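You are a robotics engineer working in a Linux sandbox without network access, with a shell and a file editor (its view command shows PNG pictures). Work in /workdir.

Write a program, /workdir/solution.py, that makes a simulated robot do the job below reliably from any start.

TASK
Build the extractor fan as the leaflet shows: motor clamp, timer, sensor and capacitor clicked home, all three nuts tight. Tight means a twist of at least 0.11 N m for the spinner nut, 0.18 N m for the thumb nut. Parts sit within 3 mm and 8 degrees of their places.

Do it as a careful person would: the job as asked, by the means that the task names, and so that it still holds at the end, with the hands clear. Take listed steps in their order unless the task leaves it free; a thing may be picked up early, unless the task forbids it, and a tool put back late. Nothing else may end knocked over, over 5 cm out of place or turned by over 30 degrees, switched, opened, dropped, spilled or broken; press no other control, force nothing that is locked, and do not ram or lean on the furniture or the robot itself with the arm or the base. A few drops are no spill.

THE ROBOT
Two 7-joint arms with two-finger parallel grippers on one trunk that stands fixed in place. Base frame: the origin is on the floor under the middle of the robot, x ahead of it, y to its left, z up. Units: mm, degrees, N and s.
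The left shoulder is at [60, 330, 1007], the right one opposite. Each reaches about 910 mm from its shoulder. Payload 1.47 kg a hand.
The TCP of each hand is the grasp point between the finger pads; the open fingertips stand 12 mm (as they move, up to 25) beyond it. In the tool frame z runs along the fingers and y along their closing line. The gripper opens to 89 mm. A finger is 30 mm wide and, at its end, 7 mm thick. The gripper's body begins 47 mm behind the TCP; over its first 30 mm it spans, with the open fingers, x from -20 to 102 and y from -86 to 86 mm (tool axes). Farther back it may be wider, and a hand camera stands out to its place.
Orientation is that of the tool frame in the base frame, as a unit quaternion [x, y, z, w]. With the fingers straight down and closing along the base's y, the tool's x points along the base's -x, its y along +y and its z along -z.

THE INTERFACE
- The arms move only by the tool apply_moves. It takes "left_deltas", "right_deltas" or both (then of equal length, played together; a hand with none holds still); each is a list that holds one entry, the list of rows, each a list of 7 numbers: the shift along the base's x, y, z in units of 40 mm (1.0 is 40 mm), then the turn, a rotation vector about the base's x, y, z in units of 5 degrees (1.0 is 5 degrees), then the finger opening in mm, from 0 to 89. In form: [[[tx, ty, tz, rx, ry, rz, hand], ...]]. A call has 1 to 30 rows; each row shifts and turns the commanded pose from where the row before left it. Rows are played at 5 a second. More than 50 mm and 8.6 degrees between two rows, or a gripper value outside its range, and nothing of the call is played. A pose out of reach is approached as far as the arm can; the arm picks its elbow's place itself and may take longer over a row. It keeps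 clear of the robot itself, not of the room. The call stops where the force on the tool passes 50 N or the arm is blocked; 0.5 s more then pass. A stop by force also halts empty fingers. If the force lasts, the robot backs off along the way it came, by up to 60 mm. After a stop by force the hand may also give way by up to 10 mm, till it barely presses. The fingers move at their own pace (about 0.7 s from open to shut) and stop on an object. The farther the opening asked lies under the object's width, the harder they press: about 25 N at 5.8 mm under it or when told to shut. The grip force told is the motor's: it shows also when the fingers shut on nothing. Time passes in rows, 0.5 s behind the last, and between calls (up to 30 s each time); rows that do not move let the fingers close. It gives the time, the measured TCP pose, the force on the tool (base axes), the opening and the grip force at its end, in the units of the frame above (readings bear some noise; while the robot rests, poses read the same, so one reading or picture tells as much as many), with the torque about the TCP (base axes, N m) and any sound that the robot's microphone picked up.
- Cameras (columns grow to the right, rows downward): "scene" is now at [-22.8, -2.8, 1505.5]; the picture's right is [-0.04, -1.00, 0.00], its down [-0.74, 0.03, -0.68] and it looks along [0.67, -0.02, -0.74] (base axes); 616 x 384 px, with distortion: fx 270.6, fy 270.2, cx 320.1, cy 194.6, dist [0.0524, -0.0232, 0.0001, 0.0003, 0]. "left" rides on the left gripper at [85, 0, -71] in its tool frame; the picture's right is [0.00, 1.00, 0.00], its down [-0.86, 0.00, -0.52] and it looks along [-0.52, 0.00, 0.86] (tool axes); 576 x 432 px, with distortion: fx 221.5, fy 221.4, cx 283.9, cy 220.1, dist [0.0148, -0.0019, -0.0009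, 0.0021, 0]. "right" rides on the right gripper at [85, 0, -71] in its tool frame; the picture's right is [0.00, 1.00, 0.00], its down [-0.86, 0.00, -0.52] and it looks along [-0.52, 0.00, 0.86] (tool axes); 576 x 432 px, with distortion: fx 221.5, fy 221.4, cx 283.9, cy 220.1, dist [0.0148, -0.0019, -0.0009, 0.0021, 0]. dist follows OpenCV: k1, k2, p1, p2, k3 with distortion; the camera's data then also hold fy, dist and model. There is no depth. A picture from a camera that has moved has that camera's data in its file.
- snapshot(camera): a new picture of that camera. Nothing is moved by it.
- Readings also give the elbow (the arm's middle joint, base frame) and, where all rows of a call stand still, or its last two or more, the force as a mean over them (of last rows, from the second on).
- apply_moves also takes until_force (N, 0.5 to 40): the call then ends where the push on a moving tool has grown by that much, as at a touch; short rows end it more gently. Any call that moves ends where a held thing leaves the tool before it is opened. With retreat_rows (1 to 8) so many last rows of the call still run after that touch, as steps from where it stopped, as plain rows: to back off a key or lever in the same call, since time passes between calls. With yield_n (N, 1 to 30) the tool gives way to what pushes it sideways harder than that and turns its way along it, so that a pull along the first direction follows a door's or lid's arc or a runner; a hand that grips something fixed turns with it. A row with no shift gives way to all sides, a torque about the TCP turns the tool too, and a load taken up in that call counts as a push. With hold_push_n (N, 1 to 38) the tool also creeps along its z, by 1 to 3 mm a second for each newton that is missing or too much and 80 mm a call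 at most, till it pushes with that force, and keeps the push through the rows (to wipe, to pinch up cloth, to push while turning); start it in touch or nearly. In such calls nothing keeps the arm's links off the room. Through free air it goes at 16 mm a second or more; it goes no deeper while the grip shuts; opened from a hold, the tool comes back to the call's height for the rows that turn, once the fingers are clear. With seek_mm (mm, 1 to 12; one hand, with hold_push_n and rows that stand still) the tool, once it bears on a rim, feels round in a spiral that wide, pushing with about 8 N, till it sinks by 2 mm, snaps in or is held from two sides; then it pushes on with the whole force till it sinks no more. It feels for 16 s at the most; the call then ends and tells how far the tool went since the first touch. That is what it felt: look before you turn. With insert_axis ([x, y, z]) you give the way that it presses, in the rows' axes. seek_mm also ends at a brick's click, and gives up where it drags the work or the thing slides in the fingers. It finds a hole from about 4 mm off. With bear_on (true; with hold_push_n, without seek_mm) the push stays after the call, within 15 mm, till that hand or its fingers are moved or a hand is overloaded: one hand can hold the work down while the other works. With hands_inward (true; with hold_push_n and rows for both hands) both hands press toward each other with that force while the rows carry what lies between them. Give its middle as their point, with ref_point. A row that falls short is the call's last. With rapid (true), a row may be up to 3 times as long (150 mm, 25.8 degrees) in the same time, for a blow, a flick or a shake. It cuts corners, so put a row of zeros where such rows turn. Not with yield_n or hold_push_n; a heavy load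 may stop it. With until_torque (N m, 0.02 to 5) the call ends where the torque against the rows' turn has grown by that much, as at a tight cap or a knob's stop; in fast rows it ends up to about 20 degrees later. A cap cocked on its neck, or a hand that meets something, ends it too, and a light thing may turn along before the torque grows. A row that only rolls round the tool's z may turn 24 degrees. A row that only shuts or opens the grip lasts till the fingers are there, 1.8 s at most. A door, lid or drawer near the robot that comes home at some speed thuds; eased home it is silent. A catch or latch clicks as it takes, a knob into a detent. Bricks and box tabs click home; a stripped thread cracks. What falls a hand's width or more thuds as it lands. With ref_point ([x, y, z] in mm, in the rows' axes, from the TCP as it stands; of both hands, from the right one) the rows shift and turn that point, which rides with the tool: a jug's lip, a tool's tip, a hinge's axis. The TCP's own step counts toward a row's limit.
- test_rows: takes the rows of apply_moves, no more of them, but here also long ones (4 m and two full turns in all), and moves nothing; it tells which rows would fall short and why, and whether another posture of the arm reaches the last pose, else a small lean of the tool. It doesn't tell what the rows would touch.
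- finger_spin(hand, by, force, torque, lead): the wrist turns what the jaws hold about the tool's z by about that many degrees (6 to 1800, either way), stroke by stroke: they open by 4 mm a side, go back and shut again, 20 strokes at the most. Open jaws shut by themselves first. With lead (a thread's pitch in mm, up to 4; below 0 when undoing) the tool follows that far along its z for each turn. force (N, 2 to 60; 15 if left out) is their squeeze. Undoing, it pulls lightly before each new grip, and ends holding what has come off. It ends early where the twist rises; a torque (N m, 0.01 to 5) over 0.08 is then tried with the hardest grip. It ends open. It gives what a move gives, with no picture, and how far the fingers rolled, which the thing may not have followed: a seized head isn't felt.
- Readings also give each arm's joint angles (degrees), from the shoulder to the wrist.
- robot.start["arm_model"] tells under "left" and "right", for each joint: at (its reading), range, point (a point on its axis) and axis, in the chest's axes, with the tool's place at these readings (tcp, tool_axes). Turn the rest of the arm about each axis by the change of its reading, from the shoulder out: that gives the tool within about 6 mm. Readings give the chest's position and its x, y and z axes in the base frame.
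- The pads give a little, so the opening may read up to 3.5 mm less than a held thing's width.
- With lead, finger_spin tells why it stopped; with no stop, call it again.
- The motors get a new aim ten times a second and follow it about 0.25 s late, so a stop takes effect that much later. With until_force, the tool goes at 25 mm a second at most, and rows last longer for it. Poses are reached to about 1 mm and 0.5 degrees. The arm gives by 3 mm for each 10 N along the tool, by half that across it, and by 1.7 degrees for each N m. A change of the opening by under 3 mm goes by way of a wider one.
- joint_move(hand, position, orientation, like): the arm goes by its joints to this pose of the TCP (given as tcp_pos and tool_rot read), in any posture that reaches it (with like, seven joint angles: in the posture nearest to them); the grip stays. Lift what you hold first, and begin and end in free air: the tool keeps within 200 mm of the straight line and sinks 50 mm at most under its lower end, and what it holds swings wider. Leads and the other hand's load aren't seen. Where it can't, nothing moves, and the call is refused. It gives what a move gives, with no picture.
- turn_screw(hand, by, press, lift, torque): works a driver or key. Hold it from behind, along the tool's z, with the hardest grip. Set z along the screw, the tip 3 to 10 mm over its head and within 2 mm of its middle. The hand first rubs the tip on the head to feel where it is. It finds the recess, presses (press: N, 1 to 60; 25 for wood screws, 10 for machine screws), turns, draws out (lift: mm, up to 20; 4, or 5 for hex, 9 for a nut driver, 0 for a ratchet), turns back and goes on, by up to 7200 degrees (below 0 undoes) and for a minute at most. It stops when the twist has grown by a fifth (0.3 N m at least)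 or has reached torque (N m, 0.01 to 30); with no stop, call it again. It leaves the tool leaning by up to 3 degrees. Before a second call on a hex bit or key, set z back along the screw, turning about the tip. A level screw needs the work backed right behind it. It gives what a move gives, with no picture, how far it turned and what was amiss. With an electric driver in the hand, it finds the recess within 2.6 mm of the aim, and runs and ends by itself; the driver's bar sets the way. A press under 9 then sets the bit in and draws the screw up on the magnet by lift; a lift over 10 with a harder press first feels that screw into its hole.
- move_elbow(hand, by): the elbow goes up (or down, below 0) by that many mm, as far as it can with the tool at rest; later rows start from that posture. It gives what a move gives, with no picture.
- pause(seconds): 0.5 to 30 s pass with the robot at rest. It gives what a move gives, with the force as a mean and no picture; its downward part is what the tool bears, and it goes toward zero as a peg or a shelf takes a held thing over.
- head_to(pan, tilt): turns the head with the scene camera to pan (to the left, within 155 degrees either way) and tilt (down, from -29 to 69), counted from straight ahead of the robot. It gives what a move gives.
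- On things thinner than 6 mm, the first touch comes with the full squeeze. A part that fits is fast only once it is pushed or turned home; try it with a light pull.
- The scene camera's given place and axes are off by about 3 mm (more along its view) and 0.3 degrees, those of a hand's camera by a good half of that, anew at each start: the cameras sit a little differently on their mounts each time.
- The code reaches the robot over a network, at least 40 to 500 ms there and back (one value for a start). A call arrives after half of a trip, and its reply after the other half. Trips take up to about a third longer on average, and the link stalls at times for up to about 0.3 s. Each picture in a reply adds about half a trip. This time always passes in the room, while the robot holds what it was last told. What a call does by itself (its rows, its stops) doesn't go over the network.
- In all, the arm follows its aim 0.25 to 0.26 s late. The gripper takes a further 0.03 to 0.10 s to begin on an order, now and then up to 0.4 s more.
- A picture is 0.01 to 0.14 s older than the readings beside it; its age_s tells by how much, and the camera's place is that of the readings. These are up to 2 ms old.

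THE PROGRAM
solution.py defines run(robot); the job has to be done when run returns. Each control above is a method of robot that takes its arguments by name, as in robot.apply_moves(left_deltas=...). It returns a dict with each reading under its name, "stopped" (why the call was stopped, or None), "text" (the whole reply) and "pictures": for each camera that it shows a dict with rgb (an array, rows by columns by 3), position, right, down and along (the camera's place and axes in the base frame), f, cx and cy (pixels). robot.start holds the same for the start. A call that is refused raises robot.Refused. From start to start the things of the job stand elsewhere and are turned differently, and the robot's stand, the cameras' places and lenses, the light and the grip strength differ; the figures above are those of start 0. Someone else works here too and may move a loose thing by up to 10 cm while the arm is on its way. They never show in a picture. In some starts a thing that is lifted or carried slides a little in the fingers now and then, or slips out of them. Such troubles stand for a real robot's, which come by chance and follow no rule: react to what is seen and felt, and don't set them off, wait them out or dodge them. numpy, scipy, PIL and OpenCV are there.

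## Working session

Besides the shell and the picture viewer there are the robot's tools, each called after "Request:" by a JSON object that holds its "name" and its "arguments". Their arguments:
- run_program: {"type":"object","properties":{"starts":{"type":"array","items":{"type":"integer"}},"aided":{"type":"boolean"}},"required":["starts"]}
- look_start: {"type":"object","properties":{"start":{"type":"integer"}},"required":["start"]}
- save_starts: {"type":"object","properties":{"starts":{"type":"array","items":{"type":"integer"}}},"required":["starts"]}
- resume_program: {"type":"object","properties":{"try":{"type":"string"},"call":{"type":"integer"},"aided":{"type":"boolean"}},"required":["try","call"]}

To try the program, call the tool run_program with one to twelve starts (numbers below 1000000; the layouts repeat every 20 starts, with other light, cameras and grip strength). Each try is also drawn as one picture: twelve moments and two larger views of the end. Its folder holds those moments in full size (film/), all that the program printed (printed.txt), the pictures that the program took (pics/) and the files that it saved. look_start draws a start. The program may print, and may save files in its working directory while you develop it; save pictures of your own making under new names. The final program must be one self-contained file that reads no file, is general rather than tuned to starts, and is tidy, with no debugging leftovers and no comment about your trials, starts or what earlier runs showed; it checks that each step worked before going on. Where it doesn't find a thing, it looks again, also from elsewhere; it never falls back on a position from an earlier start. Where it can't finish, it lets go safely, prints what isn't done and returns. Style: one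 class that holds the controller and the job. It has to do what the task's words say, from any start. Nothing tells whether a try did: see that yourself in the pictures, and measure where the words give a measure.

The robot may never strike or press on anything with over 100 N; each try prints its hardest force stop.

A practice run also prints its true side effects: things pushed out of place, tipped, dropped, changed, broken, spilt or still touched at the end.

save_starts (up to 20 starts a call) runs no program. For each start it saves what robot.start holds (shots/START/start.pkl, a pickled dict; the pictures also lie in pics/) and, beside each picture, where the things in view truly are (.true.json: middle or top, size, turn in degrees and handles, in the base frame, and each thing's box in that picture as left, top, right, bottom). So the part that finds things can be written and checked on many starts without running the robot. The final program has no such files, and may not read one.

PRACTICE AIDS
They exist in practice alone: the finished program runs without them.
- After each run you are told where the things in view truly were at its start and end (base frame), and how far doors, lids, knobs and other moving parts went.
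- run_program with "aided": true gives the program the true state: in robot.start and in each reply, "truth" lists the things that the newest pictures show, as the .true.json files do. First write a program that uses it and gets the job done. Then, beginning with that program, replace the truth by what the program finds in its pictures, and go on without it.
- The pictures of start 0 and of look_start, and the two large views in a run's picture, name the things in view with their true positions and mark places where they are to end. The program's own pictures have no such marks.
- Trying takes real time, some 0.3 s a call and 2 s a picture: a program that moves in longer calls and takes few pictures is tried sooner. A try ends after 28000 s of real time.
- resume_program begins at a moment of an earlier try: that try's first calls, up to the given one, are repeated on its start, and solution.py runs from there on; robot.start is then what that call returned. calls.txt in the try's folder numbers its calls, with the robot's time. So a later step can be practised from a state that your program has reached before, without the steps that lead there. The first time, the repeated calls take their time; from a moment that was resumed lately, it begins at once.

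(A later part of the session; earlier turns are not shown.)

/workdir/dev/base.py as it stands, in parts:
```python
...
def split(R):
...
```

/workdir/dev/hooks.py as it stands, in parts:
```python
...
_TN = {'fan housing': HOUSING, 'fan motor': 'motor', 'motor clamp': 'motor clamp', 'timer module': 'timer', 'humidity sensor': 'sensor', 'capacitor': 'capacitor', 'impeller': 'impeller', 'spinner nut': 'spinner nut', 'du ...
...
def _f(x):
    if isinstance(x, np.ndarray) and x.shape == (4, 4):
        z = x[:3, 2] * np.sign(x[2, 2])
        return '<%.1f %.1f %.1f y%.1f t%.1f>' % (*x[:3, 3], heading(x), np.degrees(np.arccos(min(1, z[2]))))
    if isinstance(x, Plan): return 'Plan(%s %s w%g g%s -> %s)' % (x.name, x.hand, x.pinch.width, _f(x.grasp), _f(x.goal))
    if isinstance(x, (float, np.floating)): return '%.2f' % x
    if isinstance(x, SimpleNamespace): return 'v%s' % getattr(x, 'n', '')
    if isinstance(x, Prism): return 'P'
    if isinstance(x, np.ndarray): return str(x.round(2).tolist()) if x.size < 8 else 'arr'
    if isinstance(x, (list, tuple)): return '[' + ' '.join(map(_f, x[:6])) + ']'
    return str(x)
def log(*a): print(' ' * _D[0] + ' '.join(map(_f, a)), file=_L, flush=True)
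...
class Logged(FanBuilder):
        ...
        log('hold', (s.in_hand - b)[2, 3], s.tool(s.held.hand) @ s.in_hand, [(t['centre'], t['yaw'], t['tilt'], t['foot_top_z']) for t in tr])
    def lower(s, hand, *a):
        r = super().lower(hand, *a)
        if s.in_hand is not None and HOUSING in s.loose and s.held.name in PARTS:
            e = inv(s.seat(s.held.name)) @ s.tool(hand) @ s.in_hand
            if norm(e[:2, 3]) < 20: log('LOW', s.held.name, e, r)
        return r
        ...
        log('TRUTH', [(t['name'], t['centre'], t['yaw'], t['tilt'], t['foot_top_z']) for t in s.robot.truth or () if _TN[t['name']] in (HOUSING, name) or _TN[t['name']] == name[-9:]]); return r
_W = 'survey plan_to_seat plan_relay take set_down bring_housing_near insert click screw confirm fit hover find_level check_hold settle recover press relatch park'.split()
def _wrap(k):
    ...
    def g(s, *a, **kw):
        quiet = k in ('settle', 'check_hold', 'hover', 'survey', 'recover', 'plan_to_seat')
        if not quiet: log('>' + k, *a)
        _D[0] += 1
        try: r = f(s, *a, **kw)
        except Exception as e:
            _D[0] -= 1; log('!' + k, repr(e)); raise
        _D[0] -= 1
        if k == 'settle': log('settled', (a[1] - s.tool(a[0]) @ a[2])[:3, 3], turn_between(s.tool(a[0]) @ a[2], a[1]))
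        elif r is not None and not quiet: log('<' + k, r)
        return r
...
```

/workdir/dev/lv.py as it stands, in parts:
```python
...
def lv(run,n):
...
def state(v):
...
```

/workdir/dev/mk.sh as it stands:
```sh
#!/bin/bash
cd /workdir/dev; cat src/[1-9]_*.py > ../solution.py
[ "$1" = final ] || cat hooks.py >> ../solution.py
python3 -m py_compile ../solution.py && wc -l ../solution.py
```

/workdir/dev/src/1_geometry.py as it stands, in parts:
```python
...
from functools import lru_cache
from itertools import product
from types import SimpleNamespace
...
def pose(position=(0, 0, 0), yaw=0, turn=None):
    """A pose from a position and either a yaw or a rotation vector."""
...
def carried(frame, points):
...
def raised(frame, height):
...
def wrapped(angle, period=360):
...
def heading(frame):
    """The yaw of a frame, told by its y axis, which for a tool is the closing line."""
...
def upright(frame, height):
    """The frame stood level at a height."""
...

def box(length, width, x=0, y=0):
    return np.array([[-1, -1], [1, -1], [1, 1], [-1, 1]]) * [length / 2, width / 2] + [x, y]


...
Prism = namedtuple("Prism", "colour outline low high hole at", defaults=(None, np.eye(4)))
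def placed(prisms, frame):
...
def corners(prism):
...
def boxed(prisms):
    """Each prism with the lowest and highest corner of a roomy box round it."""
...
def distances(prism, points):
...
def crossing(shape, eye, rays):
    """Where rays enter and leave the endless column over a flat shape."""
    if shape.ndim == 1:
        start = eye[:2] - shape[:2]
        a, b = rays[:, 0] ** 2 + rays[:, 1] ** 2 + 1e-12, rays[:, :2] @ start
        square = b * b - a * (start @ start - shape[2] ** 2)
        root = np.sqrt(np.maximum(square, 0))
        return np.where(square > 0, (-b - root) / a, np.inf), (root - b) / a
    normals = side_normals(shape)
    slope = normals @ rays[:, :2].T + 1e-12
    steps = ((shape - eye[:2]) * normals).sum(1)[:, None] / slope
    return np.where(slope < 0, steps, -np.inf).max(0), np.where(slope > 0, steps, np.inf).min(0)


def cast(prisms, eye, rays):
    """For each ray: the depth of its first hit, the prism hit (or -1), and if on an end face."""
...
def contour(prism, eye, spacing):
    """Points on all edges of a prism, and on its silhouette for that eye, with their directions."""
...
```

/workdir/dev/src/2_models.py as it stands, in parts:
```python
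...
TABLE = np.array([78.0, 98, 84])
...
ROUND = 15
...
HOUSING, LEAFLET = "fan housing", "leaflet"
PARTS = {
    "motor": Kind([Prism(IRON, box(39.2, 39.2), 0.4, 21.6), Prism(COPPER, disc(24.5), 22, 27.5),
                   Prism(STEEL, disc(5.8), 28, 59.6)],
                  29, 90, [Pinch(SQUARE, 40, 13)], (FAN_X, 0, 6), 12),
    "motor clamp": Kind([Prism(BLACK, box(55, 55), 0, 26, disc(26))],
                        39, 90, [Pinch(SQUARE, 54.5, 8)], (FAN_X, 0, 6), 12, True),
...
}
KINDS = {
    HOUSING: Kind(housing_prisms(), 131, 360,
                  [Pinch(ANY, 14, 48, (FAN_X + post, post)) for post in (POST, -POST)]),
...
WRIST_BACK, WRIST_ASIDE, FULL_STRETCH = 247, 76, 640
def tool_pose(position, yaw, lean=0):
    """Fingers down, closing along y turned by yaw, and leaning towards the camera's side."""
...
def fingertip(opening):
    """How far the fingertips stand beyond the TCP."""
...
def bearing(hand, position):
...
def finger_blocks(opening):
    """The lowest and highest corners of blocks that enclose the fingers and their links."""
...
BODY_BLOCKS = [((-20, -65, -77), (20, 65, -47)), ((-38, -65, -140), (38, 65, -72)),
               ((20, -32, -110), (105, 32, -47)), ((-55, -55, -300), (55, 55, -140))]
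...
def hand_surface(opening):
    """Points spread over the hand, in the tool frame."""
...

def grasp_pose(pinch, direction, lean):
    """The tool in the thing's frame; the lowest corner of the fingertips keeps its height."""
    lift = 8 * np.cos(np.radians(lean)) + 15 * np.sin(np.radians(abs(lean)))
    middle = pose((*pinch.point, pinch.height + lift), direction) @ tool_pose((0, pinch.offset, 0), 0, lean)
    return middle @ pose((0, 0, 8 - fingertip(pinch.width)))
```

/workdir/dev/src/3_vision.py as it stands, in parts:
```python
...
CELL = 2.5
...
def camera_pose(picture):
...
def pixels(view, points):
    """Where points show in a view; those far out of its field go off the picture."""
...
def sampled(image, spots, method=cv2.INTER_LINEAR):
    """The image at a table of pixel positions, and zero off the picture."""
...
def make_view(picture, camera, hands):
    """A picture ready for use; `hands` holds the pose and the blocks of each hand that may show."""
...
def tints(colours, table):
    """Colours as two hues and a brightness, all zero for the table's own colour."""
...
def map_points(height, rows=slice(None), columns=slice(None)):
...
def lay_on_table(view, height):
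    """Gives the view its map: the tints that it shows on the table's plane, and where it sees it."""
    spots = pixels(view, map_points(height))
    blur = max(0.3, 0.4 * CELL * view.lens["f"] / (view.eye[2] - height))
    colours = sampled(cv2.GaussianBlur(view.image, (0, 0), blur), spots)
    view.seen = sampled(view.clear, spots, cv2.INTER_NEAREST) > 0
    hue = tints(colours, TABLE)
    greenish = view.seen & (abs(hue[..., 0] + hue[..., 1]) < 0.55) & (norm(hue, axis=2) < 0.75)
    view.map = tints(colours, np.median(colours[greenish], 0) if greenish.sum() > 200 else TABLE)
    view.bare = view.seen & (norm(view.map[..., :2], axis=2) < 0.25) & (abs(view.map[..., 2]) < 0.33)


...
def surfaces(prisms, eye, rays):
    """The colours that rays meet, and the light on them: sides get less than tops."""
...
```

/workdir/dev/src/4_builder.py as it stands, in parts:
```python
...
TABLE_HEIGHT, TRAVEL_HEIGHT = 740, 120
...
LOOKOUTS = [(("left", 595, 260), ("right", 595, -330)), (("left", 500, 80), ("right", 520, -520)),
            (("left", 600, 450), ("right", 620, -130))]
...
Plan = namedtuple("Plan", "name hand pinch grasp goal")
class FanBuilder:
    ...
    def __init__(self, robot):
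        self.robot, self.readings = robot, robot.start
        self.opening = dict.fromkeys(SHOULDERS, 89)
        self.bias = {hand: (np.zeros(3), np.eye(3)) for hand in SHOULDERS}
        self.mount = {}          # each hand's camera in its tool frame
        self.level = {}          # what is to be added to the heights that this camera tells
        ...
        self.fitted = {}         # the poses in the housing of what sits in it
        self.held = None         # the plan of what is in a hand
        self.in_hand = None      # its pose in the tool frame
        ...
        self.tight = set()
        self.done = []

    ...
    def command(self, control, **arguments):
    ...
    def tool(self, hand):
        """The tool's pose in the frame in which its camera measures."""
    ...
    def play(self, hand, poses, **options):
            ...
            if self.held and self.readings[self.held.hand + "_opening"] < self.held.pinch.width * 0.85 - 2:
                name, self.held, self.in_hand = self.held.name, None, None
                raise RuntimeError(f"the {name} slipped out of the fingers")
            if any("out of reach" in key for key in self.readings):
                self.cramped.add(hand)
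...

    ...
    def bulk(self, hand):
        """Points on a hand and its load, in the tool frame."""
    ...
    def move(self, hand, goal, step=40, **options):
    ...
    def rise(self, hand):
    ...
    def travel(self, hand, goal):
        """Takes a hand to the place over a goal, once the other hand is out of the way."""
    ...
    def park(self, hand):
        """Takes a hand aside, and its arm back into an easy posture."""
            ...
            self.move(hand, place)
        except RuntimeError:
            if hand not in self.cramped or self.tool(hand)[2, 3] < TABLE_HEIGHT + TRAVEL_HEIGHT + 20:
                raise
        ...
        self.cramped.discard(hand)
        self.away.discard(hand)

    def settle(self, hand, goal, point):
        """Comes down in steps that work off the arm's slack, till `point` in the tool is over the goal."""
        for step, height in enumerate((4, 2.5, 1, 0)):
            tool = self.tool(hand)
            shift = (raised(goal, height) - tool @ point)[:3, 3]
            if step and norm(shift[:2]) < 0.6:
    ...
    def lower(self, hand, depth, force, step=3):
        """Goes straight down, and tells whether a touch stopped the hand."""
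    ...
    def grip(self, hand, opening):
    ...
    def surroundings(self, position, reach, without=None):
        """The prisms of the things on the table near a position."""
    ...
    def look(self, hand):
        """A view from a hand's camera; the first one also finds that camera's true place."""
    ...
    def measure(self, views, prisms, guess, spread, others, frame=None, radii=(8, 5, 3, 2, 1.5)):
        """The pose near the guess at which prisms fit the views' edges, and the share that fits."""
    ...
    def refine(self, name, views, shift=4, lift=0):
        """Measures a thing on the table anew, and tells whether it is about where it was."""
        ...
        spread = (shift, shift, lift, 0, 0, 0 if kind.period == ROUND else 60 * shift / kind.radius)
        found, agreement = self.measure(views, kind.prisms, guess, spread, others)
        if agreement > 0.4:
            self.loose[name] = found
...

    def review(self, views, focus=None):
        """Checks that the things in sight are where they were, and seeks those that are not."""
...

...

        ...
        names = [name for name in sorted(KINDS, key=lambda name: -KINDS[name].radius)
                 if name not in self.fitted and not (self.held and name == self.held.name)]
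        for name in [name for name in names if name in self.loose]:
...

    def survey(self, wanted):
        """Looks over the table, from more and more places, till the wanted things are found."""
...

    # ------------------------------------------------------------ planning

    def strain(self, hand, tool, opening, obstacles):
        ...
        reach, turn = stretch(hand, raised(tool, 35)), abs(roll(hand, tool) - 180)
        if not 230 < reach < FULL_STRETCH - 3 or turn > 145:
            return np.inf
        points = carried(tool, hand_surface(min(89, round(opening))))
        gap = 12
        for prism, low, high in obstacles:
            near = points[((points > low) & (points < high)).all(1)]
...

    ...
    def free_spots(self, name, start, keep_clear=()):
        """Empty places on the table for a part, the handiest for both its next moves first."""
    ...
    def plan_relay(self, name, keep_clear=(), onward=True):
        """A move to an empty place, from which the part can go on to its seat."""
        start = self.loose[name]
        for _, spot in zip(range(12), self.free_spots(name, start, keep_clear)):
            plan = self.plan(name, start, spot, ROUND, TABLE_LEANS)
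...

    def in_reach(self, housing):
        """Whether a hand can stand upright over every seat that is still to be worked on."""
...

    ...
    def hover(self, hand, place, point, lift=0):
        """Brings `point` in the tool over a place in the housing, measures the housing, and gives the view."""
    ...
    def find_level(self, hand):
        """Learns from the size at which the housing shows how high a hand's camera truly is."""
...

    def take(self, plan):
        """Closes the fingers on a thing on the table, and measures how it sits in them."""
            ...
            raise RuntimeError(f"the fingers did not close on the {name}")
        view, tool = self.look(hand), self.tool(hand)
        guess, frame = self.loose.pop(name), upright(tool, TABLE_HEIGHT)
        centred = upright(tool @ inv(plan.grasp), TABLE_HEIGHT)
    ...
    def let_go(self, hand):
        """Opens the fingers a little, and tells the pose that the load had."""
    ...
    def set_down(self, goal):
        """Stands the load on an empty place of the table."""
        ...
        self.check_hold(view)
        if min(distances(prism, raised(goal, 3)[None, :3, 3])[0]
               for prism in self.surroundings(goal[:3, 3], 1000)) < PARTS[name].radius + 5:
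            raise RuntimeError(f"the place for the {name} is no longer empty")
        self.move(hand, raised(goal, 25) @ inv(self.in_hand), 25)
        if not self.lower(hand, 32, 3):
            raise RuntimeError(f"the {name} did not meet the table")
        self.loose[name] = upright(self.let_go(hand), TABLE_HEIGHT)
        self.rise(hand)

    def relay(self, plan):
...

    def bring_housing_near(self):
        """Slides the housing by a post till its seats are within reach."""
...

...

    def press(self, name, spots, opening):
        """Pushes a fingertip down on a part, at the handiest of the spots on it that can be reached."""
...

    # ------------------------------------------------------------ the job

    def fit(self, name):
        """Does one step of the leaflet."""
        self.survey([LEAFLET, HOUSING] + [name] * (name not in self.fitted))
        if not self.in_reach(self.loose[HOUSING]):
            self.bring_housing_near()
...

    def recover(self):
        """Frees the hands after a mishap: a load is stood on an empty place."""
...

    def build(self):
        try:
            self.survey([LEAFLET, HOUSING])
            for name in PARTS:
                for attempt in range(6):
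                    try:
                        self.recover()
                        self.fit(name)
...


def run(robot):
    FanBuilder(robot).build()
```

```bash
cd /workdir/dev && python3 - <<'E'
p='src/1_geometry.py'; s=open(p).read()
s+='''

def lowest(prisms, frame):
    """The height of the lowest point of prisms in a pose."""
    return min(contour(prism, np.zeros(3), 3)[:, 2].min() for prism in placed(prisms, frame))
'''
s=s.replace("\n\n\n\n\ndef lowest","\n\n\ndef lowest").replace("\n\n\n\ndef lowest","\n\n\ndef lowest")+"\n\n"
s=s.replace('''def box(length''','''def slope(frame):
    """How far a frame's z axis leans from straight up."""
    return np.degrees(np.arccos(np.clip(frame[2, 2], -1, 1)))


def box(length''')
s=s.replace('''    slope = normals @ rays[:, :2].T + 1e-12
    steps = ((shape - eye[:2]) * normals).sum(1)[:, None] / slope
    return np.where(slope < 0, steps, -np.inf).max(0), np.where(slope > 0, steps, np.inf).min(0)''','''    pace = normals @ rays[:, :2].T + 1e-12
    steps = ((shape - eye[:2]) * normals).sum(1)[:, None] / pace
    return np.where(pace < 0, steps, -np.inf).max(0), np.where(pace > 0, steps, np.inf).min(0)''')
s=s.replace("def slope(frame)","def tilt(frame)")
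open(p,'w').write(s)

p='src/2_models.py'; s=open(p).read()
s=s.replace('''KINDS = {
''','''# What tells the ends of a plain part apart: the face's height and way out, and the half length
# of a stripe along its middle that is lighter (1) or darker (-1) than the rest.
MARKS = {"timer": (35.4, 1, 11, 1), "sensor": (35.4, 1, 11, 1), "spinner nut": (0.5, -1, 1.5, -1)}
KINDS = {
''')
s=s.replace('''def grasp_pose(pinch, direction, lean):''','''def middle_of(kind):
    return np.array([0, 0, kind.prisms[0].high / 2])


def cornered_grasp(kind, pinch, direction, lean, rests):
    """The tool on a part's middle, drawn back off the floor of each (pose, floor height) of rest."""
    grasp = tool_pose(middle_of(kind), direction, lean) @ pose((0, 0, 10 - fingertip(pinch.width)))
    for rest, floor in rests:
        lack = floor + 2 - carried(rest @ grasp, hand_surface(round(pinch.width)))[:, 2].min()
        grasp = inv(rest) @ raised(rest @ grasp, max(0, lack))
    return grasp


def grasp_pose(pinch, direction, lean):''')
open(p,'w').write(s)

p='src/3_vision.py'; s=open(p).read()
s=s.replace('''    view.map = tints(colours, np.median(colours[greenish], 0) if greenish.sum() > 200 else TABLE)
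''','''    view.table = np.median(colours[greenish], 0) if greenish.sum() > 200 else TABLE
    view.map = tints(colours, view.table)
''')
s=s.rstrip('\n')+'''


def gains(view, colours, scene, points):
    """How much better than the known scene each colour explains what shows at a table of points."""
    def misfit(colour):
        return np.min([((shown - tints(light * np.array(colour), TABLE)) ** 2).sum(2)
                       for light in (0.5, 0.7, 1, 1.3)], 0)

    spots = pixels(view, points)
    shown, clear = tints(sampled(view.image, spots), view.table), sampled(view.clear, spots, cv2.INTER_NEAREST)
    known = misfit(surfaces(scene, view.eye, points.reshape(-1, 3) - view.eye)[0].reshape(points.shape))
    return np.array([clear * (known - other) / (known + other + 0.1) for other in map(misfit, colours)])


def stray_places(kind, views, scene, cells, floor):
    """The places over cells of the map, at any height, with the most of a part's colour unexplained."""
    rows, columns = (slice(found.min(), found.max() + 1, 2) for found in np.nonzero(cells))
    points = np.array([map_points(floor + height, rows, columns) for height in range(12, 110, 16)])
    score = np.array([cv2.GaussianBlur(sum(np.maximum(gains(view, [kind.prisms[0].colour], scene, layer)[0], 0)
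                                           for view in views) * cells[rows, columns], (0, 0), kind.radius / 3 / CELL)
                      for layer in points])
    while True:
        place = points[np.unravel_index(score.argmax(), score.shape)]
        score[norm((points - place)[..., :2], axis=3) < kind.radius + 40] = -1
        yield place


def any_attitude(kind, views, scene, place):
    """The pose near a place, in any attitude, in which a part best explains the views."""
    def merit(frame):
        prisms, total = placed(kind.prisms, frame @ centred), 0
        for eye, rays, limit, gain in clues:
            depth, index, _ = cast(prisms, eye, rays)
            front = np.flatnonzero(depth < limit)
            total += gain[index[front], front].sum()
        return total

    def improved(score, frame, size):
        for step in chance.normal(0, size, (10, 6)) * (chance.random((10, 6)) < 0.6):
            other = pose(frame[:3, 3] + 6 * step[:3], turn=20 * step[3:]) @ pose(-frame[:3, 3]) @ frame
            score, frame = max((score, frame), (merit(other), other), key=lambda pair: pair[0])
        return score, frame

    centred, chance, clues = pose(-middle_of(kind)), np.random.default_rng(0), []
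    steps = np.linspace(-1, 1, 40) * (norm(np.vstack([corners(prism) for prism in placed(kind.prisms, centred)]),
                                           axis=1).max() + 12)
    for view in views:
        points = place + steps[:, None] * view.camera[:3, 0] + steps[:, None, None] * view.camera[:3, 1]
        rays = points.reshape(-1, 3) - view.eye
        gain = gains(view, [prism.colour for prism in kind.prisms], scene, points)
        clues.append((view.eye, rays, cast(scene, view.eye, rays)[0], gain.reshape(len(gain), -1)))
    frames = [pose(place, yaw) @ pose(turn=turn) for yaw in range(0, 360, 45)
              for turn in ((0, 0, 0), (90, 0, 0), (0, 90, 0), (180, 0, 0))]
    best = [(merit(frame), frame) for frame in frames]
    for count, size in ((32, 1), (20, 0.8), (12, 0.6), (8, 0.5), (6, 0.4), (4, 0.3), (3, 0.2), (2, 0.15), (2, 0.1)):
        best = sorted((improved(*pair, size) for pair in best[:count]), key=lambda pair: -pair[0])
    return best[0][1] @ centred


def mark_contrast(mark, views, scene, frame):
    """How well a part's mark shows where it would be in a pose; a little if it cannot be seen."""
    height, way, length, shade = mark
    stripes = carried(frame, np.array([[(x, y, height) for x in np.linspace(-length, length, 12)]
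                                       for y in (0, -7.5, 7.5)]))
    contrasts = []
    for view in views:
        spots, ray = pixels(view, stripes), stripes.mean((0, 1)) - view.eye
        if (-way * frame[:3, 2] @ ray > 0.35 * norm(ray) and cast(scene, view.eye, ray[None])[0] > 1
                and sampled(view.clear, spots, cv2.INTER_NEAREST).all()):
            middle, *flanks = shade * np.log(sampled(view.image, spots).mean((1, 2)) + 4)
            contrasts.append(middle - max(flanks))
    return np.clip(max(contrasts, default=0.08), 0, 0.25)


'''
open(p,'w').write(s)

p='src/4_builder.py'; s=open(p).read()
def rep(a,b,n=1):
    global s
    assert s.count(a)>=1,a
    s=s.replace(a,b)
rep('''        self.held = None         # the plan''','''        self.fallen = set()      # the parts that may lie anywhere, in any attitude
        self.held = None         # the plan''')
rep('''                name, self.held, self.in_hand = self.held.name, None, None
''','''                name, self.held, self.in_hand = self.held.name, None, None
                self.fallen |= {name} & set(PARTS)
''')
rep('''        found, agreement = self.measure(views, kind.prisms, guess, spread, others)
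        if agreement > 0.4:''','''        found, agreement = self.measure(views, kind.prisms, guess, spread, others, upright(guess, guess[2, 3]))
        if agreement > 0.4:''')
rep('''                 if name not in self.fitted and not (self.held and name == self.held.name)]''','''                 if name not in {*self.fitted, *self.fallen, self.held and self.held.name}]''')
a=s.index("    def survey(self"); b=s.index("    # ------------------------------------------------------------ planning")
s=s[:a]+'''    def overviews(self):
        """Yields views of the whole table, each time from other places."""
        for hand in list(self.away):
            self.park(hand)
        self.command("head_to", pan=0, tilt=47)
        picture = self.robot.snapshot(camera="scene")["pictures"]["scene"]
        scene = make_view(picture, camera_pose(picture),
                          [(self.tool(hand), finger_blocks(89) + BODY_BLOCKS) for hand in SHOULDERS])
        for lookouts in LOOKOUTS:
            views = [scene]
            for hand, x, y in lookouts:
                self.travel(hand, tool_pose((x, y, TABLE_HEIGHT + 330), 180, 25))
                views.append(self.look(hand))
            self.review(views)
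            yield views

    def survey(self, wanted):
        """Looks over the table till the wanted things are found."""
        if not (set(wanted) <= set(self.loose) or any(set(wanted) <= set(self.loose) for _ in self.overviews())):
            raise RuntimeError("not found: " + ", ".join(name for name in wanted if name not in self.loose))

    def scene(self, place, reach):
        """The table top and the known things near a place."""
        return [Prism(tuple(TABLE), box(4000, 4000), 0, TABLE_HEIGHT)] + self.surroundings(place, reach)

    def inspect(self, name, place, expected):
        """Looks at a place from four sides, and tells whether a part lies there in any attitude."""
        kind, views = PARTS[name], []
        hand = min(SHOULDERS, key=lambda hand: norm(SHOULDERS[hand] - place))
        if hand not in self.level:
            self.find_level(hand)
        for turn in (45, 135, 225, 315):
            self.travel(hand, tool_pose(place, bearing(hand, place) + turn) @ pose((50, 0, -30)))
            views.append(self.look(hand))
            lay_on_table(views[-1], TABLE_HEIGHT)
        if norm(self.loose[HOUSING][:3, 3] - place) < 200:
            self.refine(HOUSING, views)
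        scene, cells = self.scene(place, 200), norm((map_points(0) - place)[..., :2], axis=2) < 60
        found = any_attitude(kind, views, scene, next(stray_places(kind, views, scene, cells, TABLE_HEIGHT)))
        middle, fits = pose(middle_of(kind)), []
        for turn in (0, 180, 90, -90):
            guess = found @ middle @ pose(turn=(0, turn, 0)) @ inv(middle)
            frame, agreement = self.measure(views, kind.prisms, guess, (2, 2, 2, 6, 6, 6 * (kind.period != ROUND)),
                                            scene, guess @ middle, (3, 2, 1.5, 1.5))
            mark = mark_contrast(MARKS[name], views, scene, frame) if name in MARKS else 0
            fits.append((agreement + 2 * mark + 0.04 * frame[:3, 2] @ expected[:3, 2], agreement, frame))
        _, agreement, frame = max(fits, key=lambda fit: fit[0])
        if agreement > 0.4:
            self.loose[name] = frame @ pose(yaw=np.degrees(np.arctan2(frame[2, 1], frame[2, 0])) * (kind.period == ROUND))
        return agreement > 0.4

    def seek(self, name):
        """Finds a fallen part: where it was last laid, or else wherever its colour shows."""
        kind, expected = PARTS[name], self.loose.pop(name, None)
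        if expected is not None and self.inspect(name, carried(expected, middle_of(kind)), expected):
            return
        for views in self.overviews():
            places = stray_places(kind, views, self.scene(np.zeros(3), np.inf), self.table, TABLE_HEIGHT)
            if any(self.inspect(name, place, np.eye(4)) for place in islice(places, 2)):
                return
        raise RuntimeError(f"the fallen {name} was not found")

'''+s[b:]
rep('''        if not 230 < reach < FULL_STRETCH - 3 or turn > 145:
            return np.inf
        points = carried(tool, hand_surface(min(89, round(opening))))
        gap = 12
''','''        points, gap = carried(tool, hand_surface(min(89, round(opening)))), 12
        if (not 230 < reach < FULL_STRETCH - 3 or turn > (145 if tilt(tool) > 128 else 45)
                or points[:, 2].min() < TABLE_HEIGHT):
            return np.inf
''')
rep('''    def in_reach(self, housing):''','''    def resting_places(self, name, hand, grasp, opening, attitude):
        """Yields poses on empty places of the table in which a hand can leave a part in an attitude."""
        kind = PARTS[name]
        rest = pose(-carried(attitude, middle_of(kind))) @ attitude
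        rest = raised(rest, -lowest(kind.prisms, rest))
        start = self.loose.get(name, self.tool(hand))
        for spot in islice(self.free_spots(name, upright(start, TABLE_HEIGHT)), 40):
            obstacles = self.obstacles(spot, name)
            yaw = bearing(hand, spot[:3, 3]) + 180 - heading(rest @ grasp)
            strain, turn = min((self.strain(hand, spot @ pose(yaw=yaw + turn) @ rest @ grasp, opening, obstacles), turn)
                               for turn in range(-120, 121, 20))
            if strain < 1.2:
                yield spot @ pose(yaw=yaw + turn) @ rest

    def plan_righting(self, name):
        """A move that stands a fallen part up on the table, or else lays it on its side there."""
        kind, start, ways = PARTS[name], self.loose[name], []
        obstacles, floor = self.obstacles(start, name), lowest(kind.prisms, start)
        for pinch, tip, lean in product(kind.pinches, (0, 90, -90), range(-30, 71, 10)):
            for direction in pinch.directions:
                attitude = pose(turn=(0, -tip, 0)) @ pose(yaw=-direction)
                grasp, slack = grasp_pose(pinch, direction, tip + lean), 0
                if tilt(start @ grasp) < 108 or abs((start @ grasp)[2, 1]) > 0.6 or kind.radius > 40 and tip:
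                    continue
                if kind.radius < 40:
                    grasp = cornered_grasp(kind, pinch, direction, tip + lean,
                                           [(start, floor), (attitude, lowest(kind.prisms, attitude))])
                    x, _, z = carried(inv(grasp), middle_of(kind))
                    slack = max(abs(x) - 10, z + 6 - fingertip(pinch.width), 0)
                for hand in SHOULDERS if slack < 7 else ():
                    cost = self.strain(hand, start @ grasp, pinch.width + 10, obstacles) + 10 * bool(tip) + slack / 3
                    cost += (180 - tilt(start @ grasp)) / 60 + abs(lean) / 90 + 5 * abs((start @ grasp)[2, 1])
                    ways.append((cost, Plan(name, hand, pinch, grasp, attitude)))
        for cost, plan in sorted(ways, key=lambda way: way[0])[:30]:
            if np.isfinite(cost):
                for goal in self.resting_places(name, plan.hand, plan.grasp, plan.pinch.width + 10, plan.goal):
                    return plan._replace(goal=goal)
        raise RuntimeError(f"no way was found to take up the fallen {name}")

    def in_reach(self, housing):''')
rep('''        for _, spot in zip(range(12), self.free_spots(name, start, keep_clear)):''','''        for spot in islice(self.free_spots(name, start, keep_clear), 12):''')
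a=s.index("    def take(self"); b=s.index("        view, tool = self.look(hand), self.tool(hand)\n")
s=s[:a]+'''    def sight(self, plan):
        """Brings a hand over the thing that it is to take, and measures that thing anew."""
        name, hand, kind, before = plan.name, plan.hand, KINDS[plan.name], self.loose[plan.name]
        if hand not in self.level:
            self.find_level(hand)
        self.travel(hand, before @ plan.grasp)
        view = self.look(hand)
        self.review([view], name)
        if name not in self.loose or norm((self.loose[name] - before)[:2, 3]) > 20:
            raise RuntimeError(f"the {name} is not where it was")
        if not self.refine(name, [view]) and name not in self.fallen:
            del self.loose[name]
            raise RuntimeError(f"the {name} could not be measured")
        if name not in self.fallen:
            turn = wrapped(heading(self.loose[name]) - heading(before), kind.period) * (kind.period != ROUND)
            self.loose[name] = pose(self.loose[name][:3, 3], heading(before) + turn)

    def take(self, plan):
        """Closes the fingers on a thing, and measures how it sits in them."""
        name, hand, kind = plan.name, plan.hand, KINDS[plan.name]
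        self.sight(plan)
        goal, room = self.loose[name] @ plan.grasp, 10 if name in self.fallen else 18
        if np.isinf(self.strain(hand, raised(goal, 1), plan.pinch.width + room - 4, self.obstacles(self.loose[name], name))):
            raise RuntimeError(f"the {name} has to be taken another way")
        self.opening[hand] = min(89, round(plan.pinch.width + room))
        top = max(corners(prism)[:, 2].max() for prism in placed(kind.prisms, self.loose[name]))
        clear = top + 12 - carried(goal, hand_surface(round(plan.pinch.width)))[:, 2].min()
        self.move(hand, pose(clear * (np.array([0, 0, 1]) - goal[2, 1] * goal[:3, 1])) @ goal, 25)
        if self.move(hand, goal, 5, until_force=5) and self.tool(hand)[2, 3] > goal[2, 3] + 3:
            raise RuntimeError(f"the fingers met something over the {name}")
        if abs(self.grip(hand, 0) - plan.pinch.width) > 3:
            self.grip(hand, plan.pinch.width + room)
            raise RuntimeError(f"the fingers did not close on the {name}")
        if name in self.fallen:
            del self.loose[name]
            self.held, self.in_hand = plan, inv(plan.grasp)
            return
'''+s[b:]
rep('''        if not self.lower(hand, 32, 3):
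            raise RuntimeError(f"the {name} did not meet the table")
        self.loose[name] = upright(self.let_go(hand), TABLE_HEIGHT)
        self.rise(hand)
''','''        if not self.lower(hand, 45, 3):
            raise RuntimeError(f"the {name} did not meet the table")
        self.loose[name] = self.let_go(hand)
        if abs((self.loose[name] - goal)[2, 3]) > 6:
            self.fallen.add(name)
        if name not in self.fallen:
            self.loose[name] = upright(self.loose[name], TABLE_HEIGHT)
        self.rise(hand)
''')
rep('''    def bring_housing_near(self):''','''    def retrieve(self, name):
        """Gets a fallen part to stand upright on the table, unless it turns out to sit in its seat."""
        kind = PARTS[name]
        for _ in range(6):
            self.seek(name)
            frame, seat = self.loose[name], raised(self.seat(name), kind.thread)
            turn = wrapped(heading(frame) - heading(seat), kind.period) * (kind.period != ROUND)
            if tilt(frame) < 6 and abs(turn) < 7 and norm((frame - seat)[:3, 3]) < 2.5:
                self.fitted[name] = inv(self.loose[HOUSING]) @ upright(self.loose.pop(name), seat[2, 3])
            elif tilt(frame) < 10 and frame[2, 3] < TABLE_HEIGHT + 3:
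                self.loose[name] = upright(frame, TABLE_HEIGHT)
            else:
                self.relay(self.plan_righting(name))
                continue
            self.fallen.remove(name)
            return
        raise RuntimeError(f"the {name} could not be stood up")

    def bring_housing_near(self):''')
a=s.index("    def press(self"); b=s.index("    # ------------------------------------------------------------ the job")
s=s[:a]+'''    def press(self, spots, opening):
        """Pushes a fingertip down on a part, at the handiest of the spots on it that can be reached."""
        housing = self.loose[HOUSING]
        obstacles = boxed(self.surroundings(housing[:3, 3], 300, HOUSING) + placed(KINDS[HOUSING].prisms, housing))
        fingers = [tool_pose((0, side * (opening + 7) / 2 * (opening > 0), fingertip(opening)), yaw)
                   for side in (1, -1) for yaw in (0, 180)]
        ways = [min((self.strain(hand, housing @ spot @ finger, opening, obstacles), hand, number)
                    for hand in SHOULDERS for number, finger in enumerate(fingers)) + (spot,) for spot in spots]
        for _, hand, number, spot in [way for way in ways if np.isfinite(way[0])]:
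            def goal(height):
                return raised(self.loose[HOUSING] @ spot @ fingers[number], height)

            if hand not in self.level:
                self.find_level(hand)
            self.hover(hand, spot @ fingers[number], np.eye(4))
            self.opening[hand], snaps = opening, self.snaps
            self.move(hand, goal(48), 15)
            self.refine(HOUSING, [self.look(hand)], 2)
            self.move(hand, goal(22), 5, until_force=4)
            self.settle(hand, goal(14), np.eye(4))
            self.lower(hand, self.tool(hand)[2, 3] - goal(-5)[2, 3], 4, 2)
            reached = self.tool(hand)[2, 3] < goal(3)[2, 3]
            for force in (10, 20):
                if reached and self.snaps == snaps:
                    self.lower(hand, 2 + 0.4 * force, force, 1.5)
            self.move(hand, raised(self.tool(hand), 25), 5)
            self.rise(hand)
            if reached or self.snaps > snaps:
                return

    def relatch(self):
        """Pushes the clicked parts home again for as long as a catch is known to have let go."""
        names, pushes = [name for name in self.fitted if PARTS[name].clicks], []
        for name in names:
            top = max(prism.high for prism in PARTS[name].prisms)
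            if name != "motor clamp":
                pushes.append(([self.fitted[name] @ pose((0, 0, top), yaw) for yaw in (0, 90)], 0))
            elif "duct ring" not in self.fitted:
                turn = wrapped(heading(self.fitted.get("impeller", np.eye(4))), 60)
                pushes += [([pose(PARTS[name].seat, turn + gap) @ pose((radius, 0, top)) for radius in (41.5, 40, 43)], 50)
                           for gap in (150, 330, 150)]
        for spots, opening in pushes:
            if self.snaps - self.pops < len(names):
                self.press(spots, opening)
        if self.snaps - self.pops < len(names):
            raise RuntimeError("a catch has let go and was not heard to take again")

    def confirm(self, name, hand):
        """Looks from above whether a part sits in its seat; a click has told that already."""
        view, kind = self.hover(hand, inv(self.loose[HOUSING]) @ self.tool(hand), np.eye(4)), PARTS[name]
        guess = self.loose[HOUSING] @ self.fitted.pop(name)
        found, agreement = self.measure([view], kind.prisms, guess, (1, 1, 0.5, 0, 0, 3 * (kind.period != ROUND)),
                                        self.surroundings(guess[:3, 3], 100))
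        if not kind.clicks and (agreement < 0.35 or norm((found - guess)[:3, 3]) > 3):
            self.loose[name] = guess
            self.fallen.add(name)
            raise RuntimeError(f"the {name} is not seen in its seat")
        self.fitted[name] = inv(self.loose[HOUSING]) @ guess @ pose(yaw=heading(inv(guess) @ found))

'''+s[b:]
rep('''        self.survey([LEAFLET, HOUSING] + [name] * (name not in self.fitted))
''','''        self.survey([LEAFLET, HOUSING])
        for part in sorted(self.fallen):
            self.retrieve(part)
        self.survey([name] * (name not in self.fitted))
''')
a=s.index("    def recover(self"); b=s.index("def run(robot)")
s=s[:a]+'''    def recover(self, attempt):
        """Frees the hands after a mishap: a load is left on an empty place, each time another."""
        if self.held and self.held.name == HOUSING:
            self.loose[HOUSING] = upright(self.let_go(self.held.hand), TABLE_HEIGHT)
        for hand in self.away - self.cramped:
            self.rise(hand)
        if self.held:
            name, hand, pinch, _, goal = self.held
            self.survey([HOUSING])
            places = list(islice(self.resting_places(name, hand, inv(self.in_hand), pinch.width + 10, goal), attempt + 1))
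            if not places:
                raise RuntimeError(f"there is no place to leave the {name}")
            self.set_down(places[-1])

    def persist(self, step, name=None):
        """Tries a step again and again, and tells whether it was done."""
        for attempt in range(8):
            try:
                self.recover(attempt)
                step()
                return True
            except (RuntimeError, self.robot.Refused) as mishap:
                print(mishap)
                if attempt in (2, 5) and name and name not in self.fitted and not self.held:
                    self.fallen.add(name)
        return False

    def build(self):
        for name in PARTS:
            if not self.persist(lambda: self.fit(name), name):
                break
            self.done.append(name)
        self.persist(lambda: [self.park(hand) for hand in list(self.away)])
        left = [name for name in PARTS if name not in self.done]
        print("Not done: " + ", ".join(left) if left else "The fan is built.")


'''+s[b:]
open(p,'w').write(s)
p='src/1_geometry.py'; s=open(p).read()
s=s.replace("from itertools import product","from itertools import islice, product")
open(p,'w').write(s)
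E
grep -n "lowest" src/*.py | head -20; tail -5 src/1_geometry.py | cat -A | tail -4
```

```text
src/1_geometry.py:82:    """Each prism with the lowest and highest corner of a roomy box round it."""
src/1_geometry.py:169:def lowest(prisms, frame):
src/1_geometry.py:170:    """The height of the lowest point of prisms in a pose."""
src/2_models.py:124:    """The lowest and highest corners of blocks that enclose the fingers and their links."""
src/2_models.py:177:    """The tool in the thing's frame; the lowest corner of the fingertips keeps its height."""
src/4_builder.py:120:        lowest = carried(tool, np.vstack([hand_surface(0), self.bulk(hand)]))[:, 2].min()
src/4_builder.py:121:        return raised(tool, max(0, TABLE_HEIGHT + TRAVEL_HEIGHT - lowest))
src/4_builder.py:403:        rest = raised(rest, -lowest(kind.prisms, rest))
src/4_builder.py:416:        obstacles, floor = self.obstacles(start, name), lowest(kind.prisms, start)
src/4_builder.py:425:                                           [(start, floor), (attitude, lowest(kind.prisms, attitude))])
    """The height of the lowest point of prisms in a pose."""$
    return min(contour(prism, np.zeros(3), 3)[:, 2].min() for prism in placed(prisms, frame))$
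$
$
```

```bash
cd /workdir/dev && python3 - <<'E'
p='src/1_geometry.py'; s=open(p).read()
s=s.replace("min(contour(prism, np.zeros(3), 3)[:, 2].min()","min(contour(prism, np.full(3, 1e4), 3)[:, 2].min()")
open(p,'w').write(s)
p='src/4_builder.py'; s=open(p).read()
def rep(a,b):
    global s
    assert s.count(a)==1,(s.count(a),a)
    s=s.replace(a,b)
rep('''        lowest = carried(tool, np.vstack([hand_surface(0), self.bulk(hand)]))[:, 2].min()
        return raised(tool, max(0, TABLE_HEIGHT + TRAVEL_HEIGHT - lowest))''','''        bottom = carried(tool, np.vstack([hand_surface(0), self.bulk(hand)]))[:, 2].min()
        extra = sum(0.8 * PARTS[name].radius for name in self.fallen if not self.held)
        return raised(tool, max(0, TABLE_HEIGHT + TRAVEL_HEIGHT + extra - bottom))''')
rep('''        except RuntimeError:
            if hand not in self.cramped or self''','''        except RuntimeError as mishap:
            if "fell short" not in str(mishap) or self''')
rep('''        self.away.discard(hand)

''','''        self.away.discard(hand)

    def withdraw(self):
        for hand in sorted(self.away):
            self.park(hand)

''')
rep('''        for hand in list(self.away):
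            self.park(hand)
        self.command("head_to"''','''        self.withdraw()
        self.command("head_to"''')
rep("self.persist(lambda: [self.park(hand) for hand in list(self.away)])","self.persist(self.withdraw)")
rep("except (RuntimeError, self.robot.Refused) as mishap","except (RuntimeError, LookupError, ValueError, self.robot.Refused) as mishap")
rep('''        if min(distances(prism, raised(goal, 3)[None, :3, 3])[0]
               for prism in self.surroundings(goal[:3, 3], 1000)) < PARTS[name].radius + 5:''','''        spot = np.array([[*carried(goal, middle_of(PARTS[name]))[:2], TABLE_HEIGHT + 3]])
        if any(distances(prism, spot)[0] < PARTS[name].radius + 5 for prism in self.surroundings(spot[0], 200)):''')
rep('''                if tilt(start @ grasp) < 108 or abs((start @ grasp)[2, 1]) > 0.6 or kind.radius > 40 and tip:
                    continue
''','''                if (tilt(start @ grasp) < 108 or abs((start @ grasp)[2, 1]) > 0.6
                        or kind.radius > 40 and (tip or not 0 <= lean <= 40)):
                    continue
''')
open(p,'w').write(s)
p='hooks.py'; s=open(p).read()
rep("press relatch park'.split()","press relatch park retrieve seek inspect plan_righting'.split()")
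rep("'recover', 'plan_to_seat')","'recover', 'plan_to_seat', 'park', 'relatch')")
rep("""        z = x[:3, 2] * np.sign(x[2, 2])
""","""        z = x[:3, 2]
""")
rep("np.arccos(min(1, z[2]))","np.arccos(np.clip(z[2], -1, 1))")
rep("    def lower(s, hand, *a):","""    def overviews(s):
        for views in super().overviews():
            pickle.dump(dict(pic={**views[0].lens, 'rgb': cv2.imencode('.png', views[0].lens['rgb'])[1]}, clear=views[0].clear, camera=views[0].camera), open('s%03d.pkl' % views[-1].n, 'wb'))
            yield views
    def inspect(s, name, place, expected):
        t0 = time.process_time(); r = super().inspect(name, place, expected)
        log('INSPECT', name, r, s.robot.n, *((carried(s.loose[name], middle_of(PARTS[name])), tilt(s.loose[name])) if r else ()), 'true', sorted([(t['centre'], t['yaw'], t['tilt']) for t in s.robot.truth or () if _TN[t['name']] == name or _TN[t['name']] == name[-9:]], key=lambda t: norm(t[0] - place))[:1], 'cpu', time.process_time() - t0)
        return r
    def lower(s, hand, *a):""")
rep("    except RuntimeError:\n        _fails","    except Exception as e:\n        if not isinstance(e, RuntimeError): log(traceback.format_exc())\n        _fails")
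open(p,'w').write(s)
E
cat > exp4.py <<'E'

def _drop(s, name, mode, rng):
    s.survey([LEAFLET, HOUSING, name])
    if name in s.fallen: return
    if not s.in_reach(s.loose[HOUSING]): s.bring_housing_near()
    plan = s.plan_relay(name)
    if plan is None: return
    s.take(plan); hand = plan.hand
    if mode == 'housing':
        p = carried(s.loose[HOUSING], np.array([rng.uniform(-90, 90), rng.uniform(-55, 55), 0]))
        s.travel(hand, tool_pose(p, bearing(hand, p) + 180))
    else:
        p = plan.goal[:3, 3]
        s.travel(hand, tool_pose(p, bearing(hand, p) + 180 + rng.uniform(-40, 40), 80))
        if mode == 'side': s.move(hand, raised(s.tool(hand), -35), 20)
    log('DROP', name, mode, s.tool(hand) @ s.in_hand)
    s.held = s.in_hand = None; s.fallen.add(name); s.grip(hand, 89); s.grip(hand, 89)
def _build(s):
    rng = np.random.default_rng(int(abs(sum(s.robot.start['left_tcp_pos'])) * 10))
    s.screw = lambda name: s.fitted.__setitem__(name, pose(PARTS[name].seat) @ pose((0, 0, 6)))
    for name in PARTS:
        mode = rng.choice(MODES.get(name, ['none']))
        if mode != 'none': s.persist(lambda: _drop(s, name, mode, rng))
        if not s.persist(lambda: s.fit(name), name): break
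        s.done.append(name)
    s.persist(s.withdraw)
    print(s.done[-1:])
Logged.build = _build
_M = ['side', 'high', 'housing']
MODES = {'motor': ['side', 'housing', 'none'], 'motor clamp': ['side', 'housing', 'none', 'none'], 'timer': _M, 'sensor': _M, 'capacitor': _M, 'spinner nut': _M, 'first thumb nut': _M}
MAXFAIL = 7
E
./mk.sh; cat exp4.py >> ../solution.py; python3 tplan.py 0 4 10
```

```text
1607 ../solution.py
0 3s 0 mtor:r0 mamp:r16 tmer:r0 ssor:r0 ctor:r16 iler:l16 snut:l16 ding:l16 glle:r16 fnut:r8 snut:r0
4 10s 2 tmer:r0>(530,-120) SLIDE r0 [-72.  24.] mtor:l0 mamp:l0 tmer:r0 ssor:l0 ctor:r0 iler:l0 snut:l24>(510,-140) snut:l0 ding:l0 glle:r0 fnut:r8 snut:r16
10 5s 2 SLIDE l0 [-16. -16.] mtor:l32>(530,60) mtor:r0 mamp:l8 tmer:r0 ssor:r0 ctor:r0 iler:l8 snut:l8 ding:l40>(550,120) ding:r0 glle:r8 fnut:r8 snut:r0
```

```bash
cd /workdir; cat > dev/t3.py <<'E'
exec(open('/workdir/dev/lv.py').read().split("if __name__")[0])
vs=[lv('016_start54',n) for n in (126,129,131)]
for v in vs: lay_on_table(v,740)
b=state(vs[2]); b.loose.pop('sensor'); kind=PARTS['sensor']
t0=time.time(); pl=list(islice(stray_places(kind,vs[:2],b.scene(np.zeros(3),np.inf),b.table,740),3)); print(pl,time.time()-t0)
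sc=b.scene(pl[0],200); cells=norm((map_points(0)-pl[0])[...,:2],axis=2)<60
p=next(stray_places(kind,vs,sc,cells,740)); print(p,time.time()-t0)
F=any_attitude(kind,vs,sc,p); print(carried(F,middle_of(kind)),F[:3,:3].round(2),time.time()-t0)
middle=pose(middle_of(kind))
for turn in (0,180,90,-90):
    g=F@middle@pose(turn=(0,turn,0))@inv(middle)
    f,a=b.measure(vs,kind.prisms,g,(2,2,2,6,6,6),sc,g@middle,(3,2,1.5,1.5)); print(turn,a,mark_contrast(MARKS['sensor'],vs,sc,f),carried(f,middle_of(kind)).round(1),f[:3,2].round(2))
def ln(t): 
    l=pose(yaw=-heading(t))@t; return round(np.degrees(np.arctan2(-l[0,2],-l[2,2])))
for name in ['motor','motor clamp','sensor','capacitor','spinner nut']:
  for turn in ((90,0,0),(0,90,0),(0,180,0)):
    out=[]
    for yaw in (0,90,180,270):
        k=PARTS[name]; R=pose(yaw=yaw)@pose(turn=turn); R=pose(-carried(R,middle_of(k)))@R; R=pose((600,-290,740-lowest(k.prisms,R)))@R
        bb=state(vs[2]); bb.loose.pop('sensor'); bb.loose[name]=R; bb.fallen={name}
        t0=time.time()
        try:
            P=bb.plan_righting(name); m=carried(inv(P.grasp),middle_of(k))
            out.append('%s %d>%d t%d (%d,%d) x%.0f d%.0f'%(P.hand[0],ln(R@P.grasp),ln(P.goal@P.grasp),tilt(P.goal),*P.goal[:2,3],m[0],fingertip(P.pinch.width)-m[2]))
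        except RuntimeError as e: out.append('none')
    print(name,turn,' | '.join(out),'%.1fs'%(time.time()-t0))
E
python3 dev/t3.py
```

```text
[array([ 602.5, -277.5,  752. ]), array([ 852.5, -122.5,  768. ]), array([827.5, 597.5, 848. ])] 3.560264825820923
[ 600. -280.  752.] 3.8286919593811035
[ 601.64190062 -283.05247122  754.39369871] [[ 0.97 -0.13 -0.21]
 [-0.22 -0.11 -0.97]
 [ 0.1   0.99 -0.14]] 4.836103200912476
0 0.6857142857142857 0.08 [ 600.3 -284.5  752.4] [-0.22 -0.97 -0.11]
180 0.7207207207207207 0.08 [ 600.1 -284.6  752.8] [0.24 0.97 0.04]
90 0.8198198198198198 0.08 [ 601.2 -284.9  752.5] [ 0.98 -0.21  0.01]
-90 0.8114754098360656 0.08 [ 601.7 -285.   752.5] [-0.98  0.21 -0.01]
motor (90, 0, 0) r -20>70 t0 (530,-340) x-9 d7 | r -20>70 t0 (530,-340) x-9 d7 | r -20>70 t0 (530,-340) x-9 d7 | r 60>-30 t0 (530,-340) x3 d3 0.2s
motor (0, 90, 0) r -20>70 t0 (530,-340) x-9 d7 | r -20>70 t0 (530,-340) x-9 d7 | r 60>-30 t0 (530,-340) x3 d3 | r -20>70 t0 (530,-340) x-9 d7 0.3s
motor (0, 180, 0) r -20>70 t89 (519,-339) x-0 d10 | r -20>70 t89 (519,-339) x-0 d10 | r -20>70 t89 (519,-339) x-0 d10 | r -20>70 t89 (519,-339) x-0 d10 0.2s
motor clamp (90, 0, 0) r -20>70 t0 (510,-360) x-7 d8 | r -20>70 t0 (510,-360) x-7 d8 | r -20>70 t0 (510,-360) x-7 d8 | r 70>-20 t0 (510,-360) x1 d6 0.2s
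motor clamp (0, 90, 0) r -20>70 t0 (510,-360) x-7 d8 | r -20>70 t0 (510,-360) x-7 d8 | r 70>-20 t0 (510,-360) x1 d6 | r -20>70 t0 (510,-360) x-7 d8 0.3s
motor clamp (0, 180, 0) r -20>70 t89 (497,-359) x1 d6 | r -20>70 t89 (497,-359) x1 d6 | r -20>70 t89 (497,-359) x1 d6 | r -20>70 t89 (497,-359) x1 d6 0.2s
sensor (90, 0, 0) r -20>70 t0 (530,-340) x-1 d5 | r -20>70 t0 (530,-340) x-1 d5 | r -20>70 t0 (530,-340) x-1 d5 | r 60>-30 t0 (530,-340) x-6 d5 0.2s
sensor (0, 90, 0) r -20>70 t0 (530,-340) x-3 d9 | r -20>70 t0 (530,-340) x-3 d9 | r 60>-30 t0 (530,-340) x-3 d7 | r -20>70 t0 (530,-340) x-3 d9 0.2s
sensor (0, 180, 0) r -20>70 t89 (512,-339) x-3 d9 | r -20>70 t89 (512,-339) x-7 d7 | r -20>70 t89 (512,-339) x-3 d9 | r -20>70 t89 (512,-339) x-7 d7 0.2s
capacitor (90, 0, 0) r -20>70 t0 (570,-320) x1 d4 | r -20>70 t0 (570,-320) x1 d4 | r -20>70 t0 (570,-320) x1 d4 | r 60>-30 t0 (570,-320) x-8 d5 0.6s
capacitor (0, 90, 0) r -20>70 t0 (570,-320) x1 d4 | r -20>70 t0 (570,-320) x1 d4 | r 60>-30 t0 (570,-320) x-8 d5 | r -20>70 t0 (570,-320) x1 d4 1.1s
capacitor (0, 180, 0) r -20>70 t89 (551,-327) x-9 d7 | r -20>70 t89 (551,-327) x-9 d7 | r -20>70 t89 (551,-327) x-9 d7 | r -20>70 t89 (551,-327) x-9 d7 0.8s
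spinner nut (90, 0, 0) r -20>70 t0 (570,-320) x-11 d2 | r -20>70 t0 (570,-320) x-11 d2 | r -20>70 t0 (570,-320) x-11 d2 | r 0>0 t89 (577,-319) x-0 d10 0.6s
spinner nut (0, 90, 0) r -20>70 t0 (570,-320) x-11 d2 | r -20>70 t0 (570,-320) x-11 d2 | r 0>0 t89 (577,-319) x-0 d10 | r -20>70 t0 (570,-320) x-11 d2 0.6s
spinner nut (0, 180, 0) r 70>-20 t89 (577,-319) x-10 d2 | r 70>-20 t89 (577,-319) x-10 d2 | r 70>-20 t89 (577,-319) x-10 d2 | r 70>-20 t89 (577,-319) x-10 d2 0.5s
```

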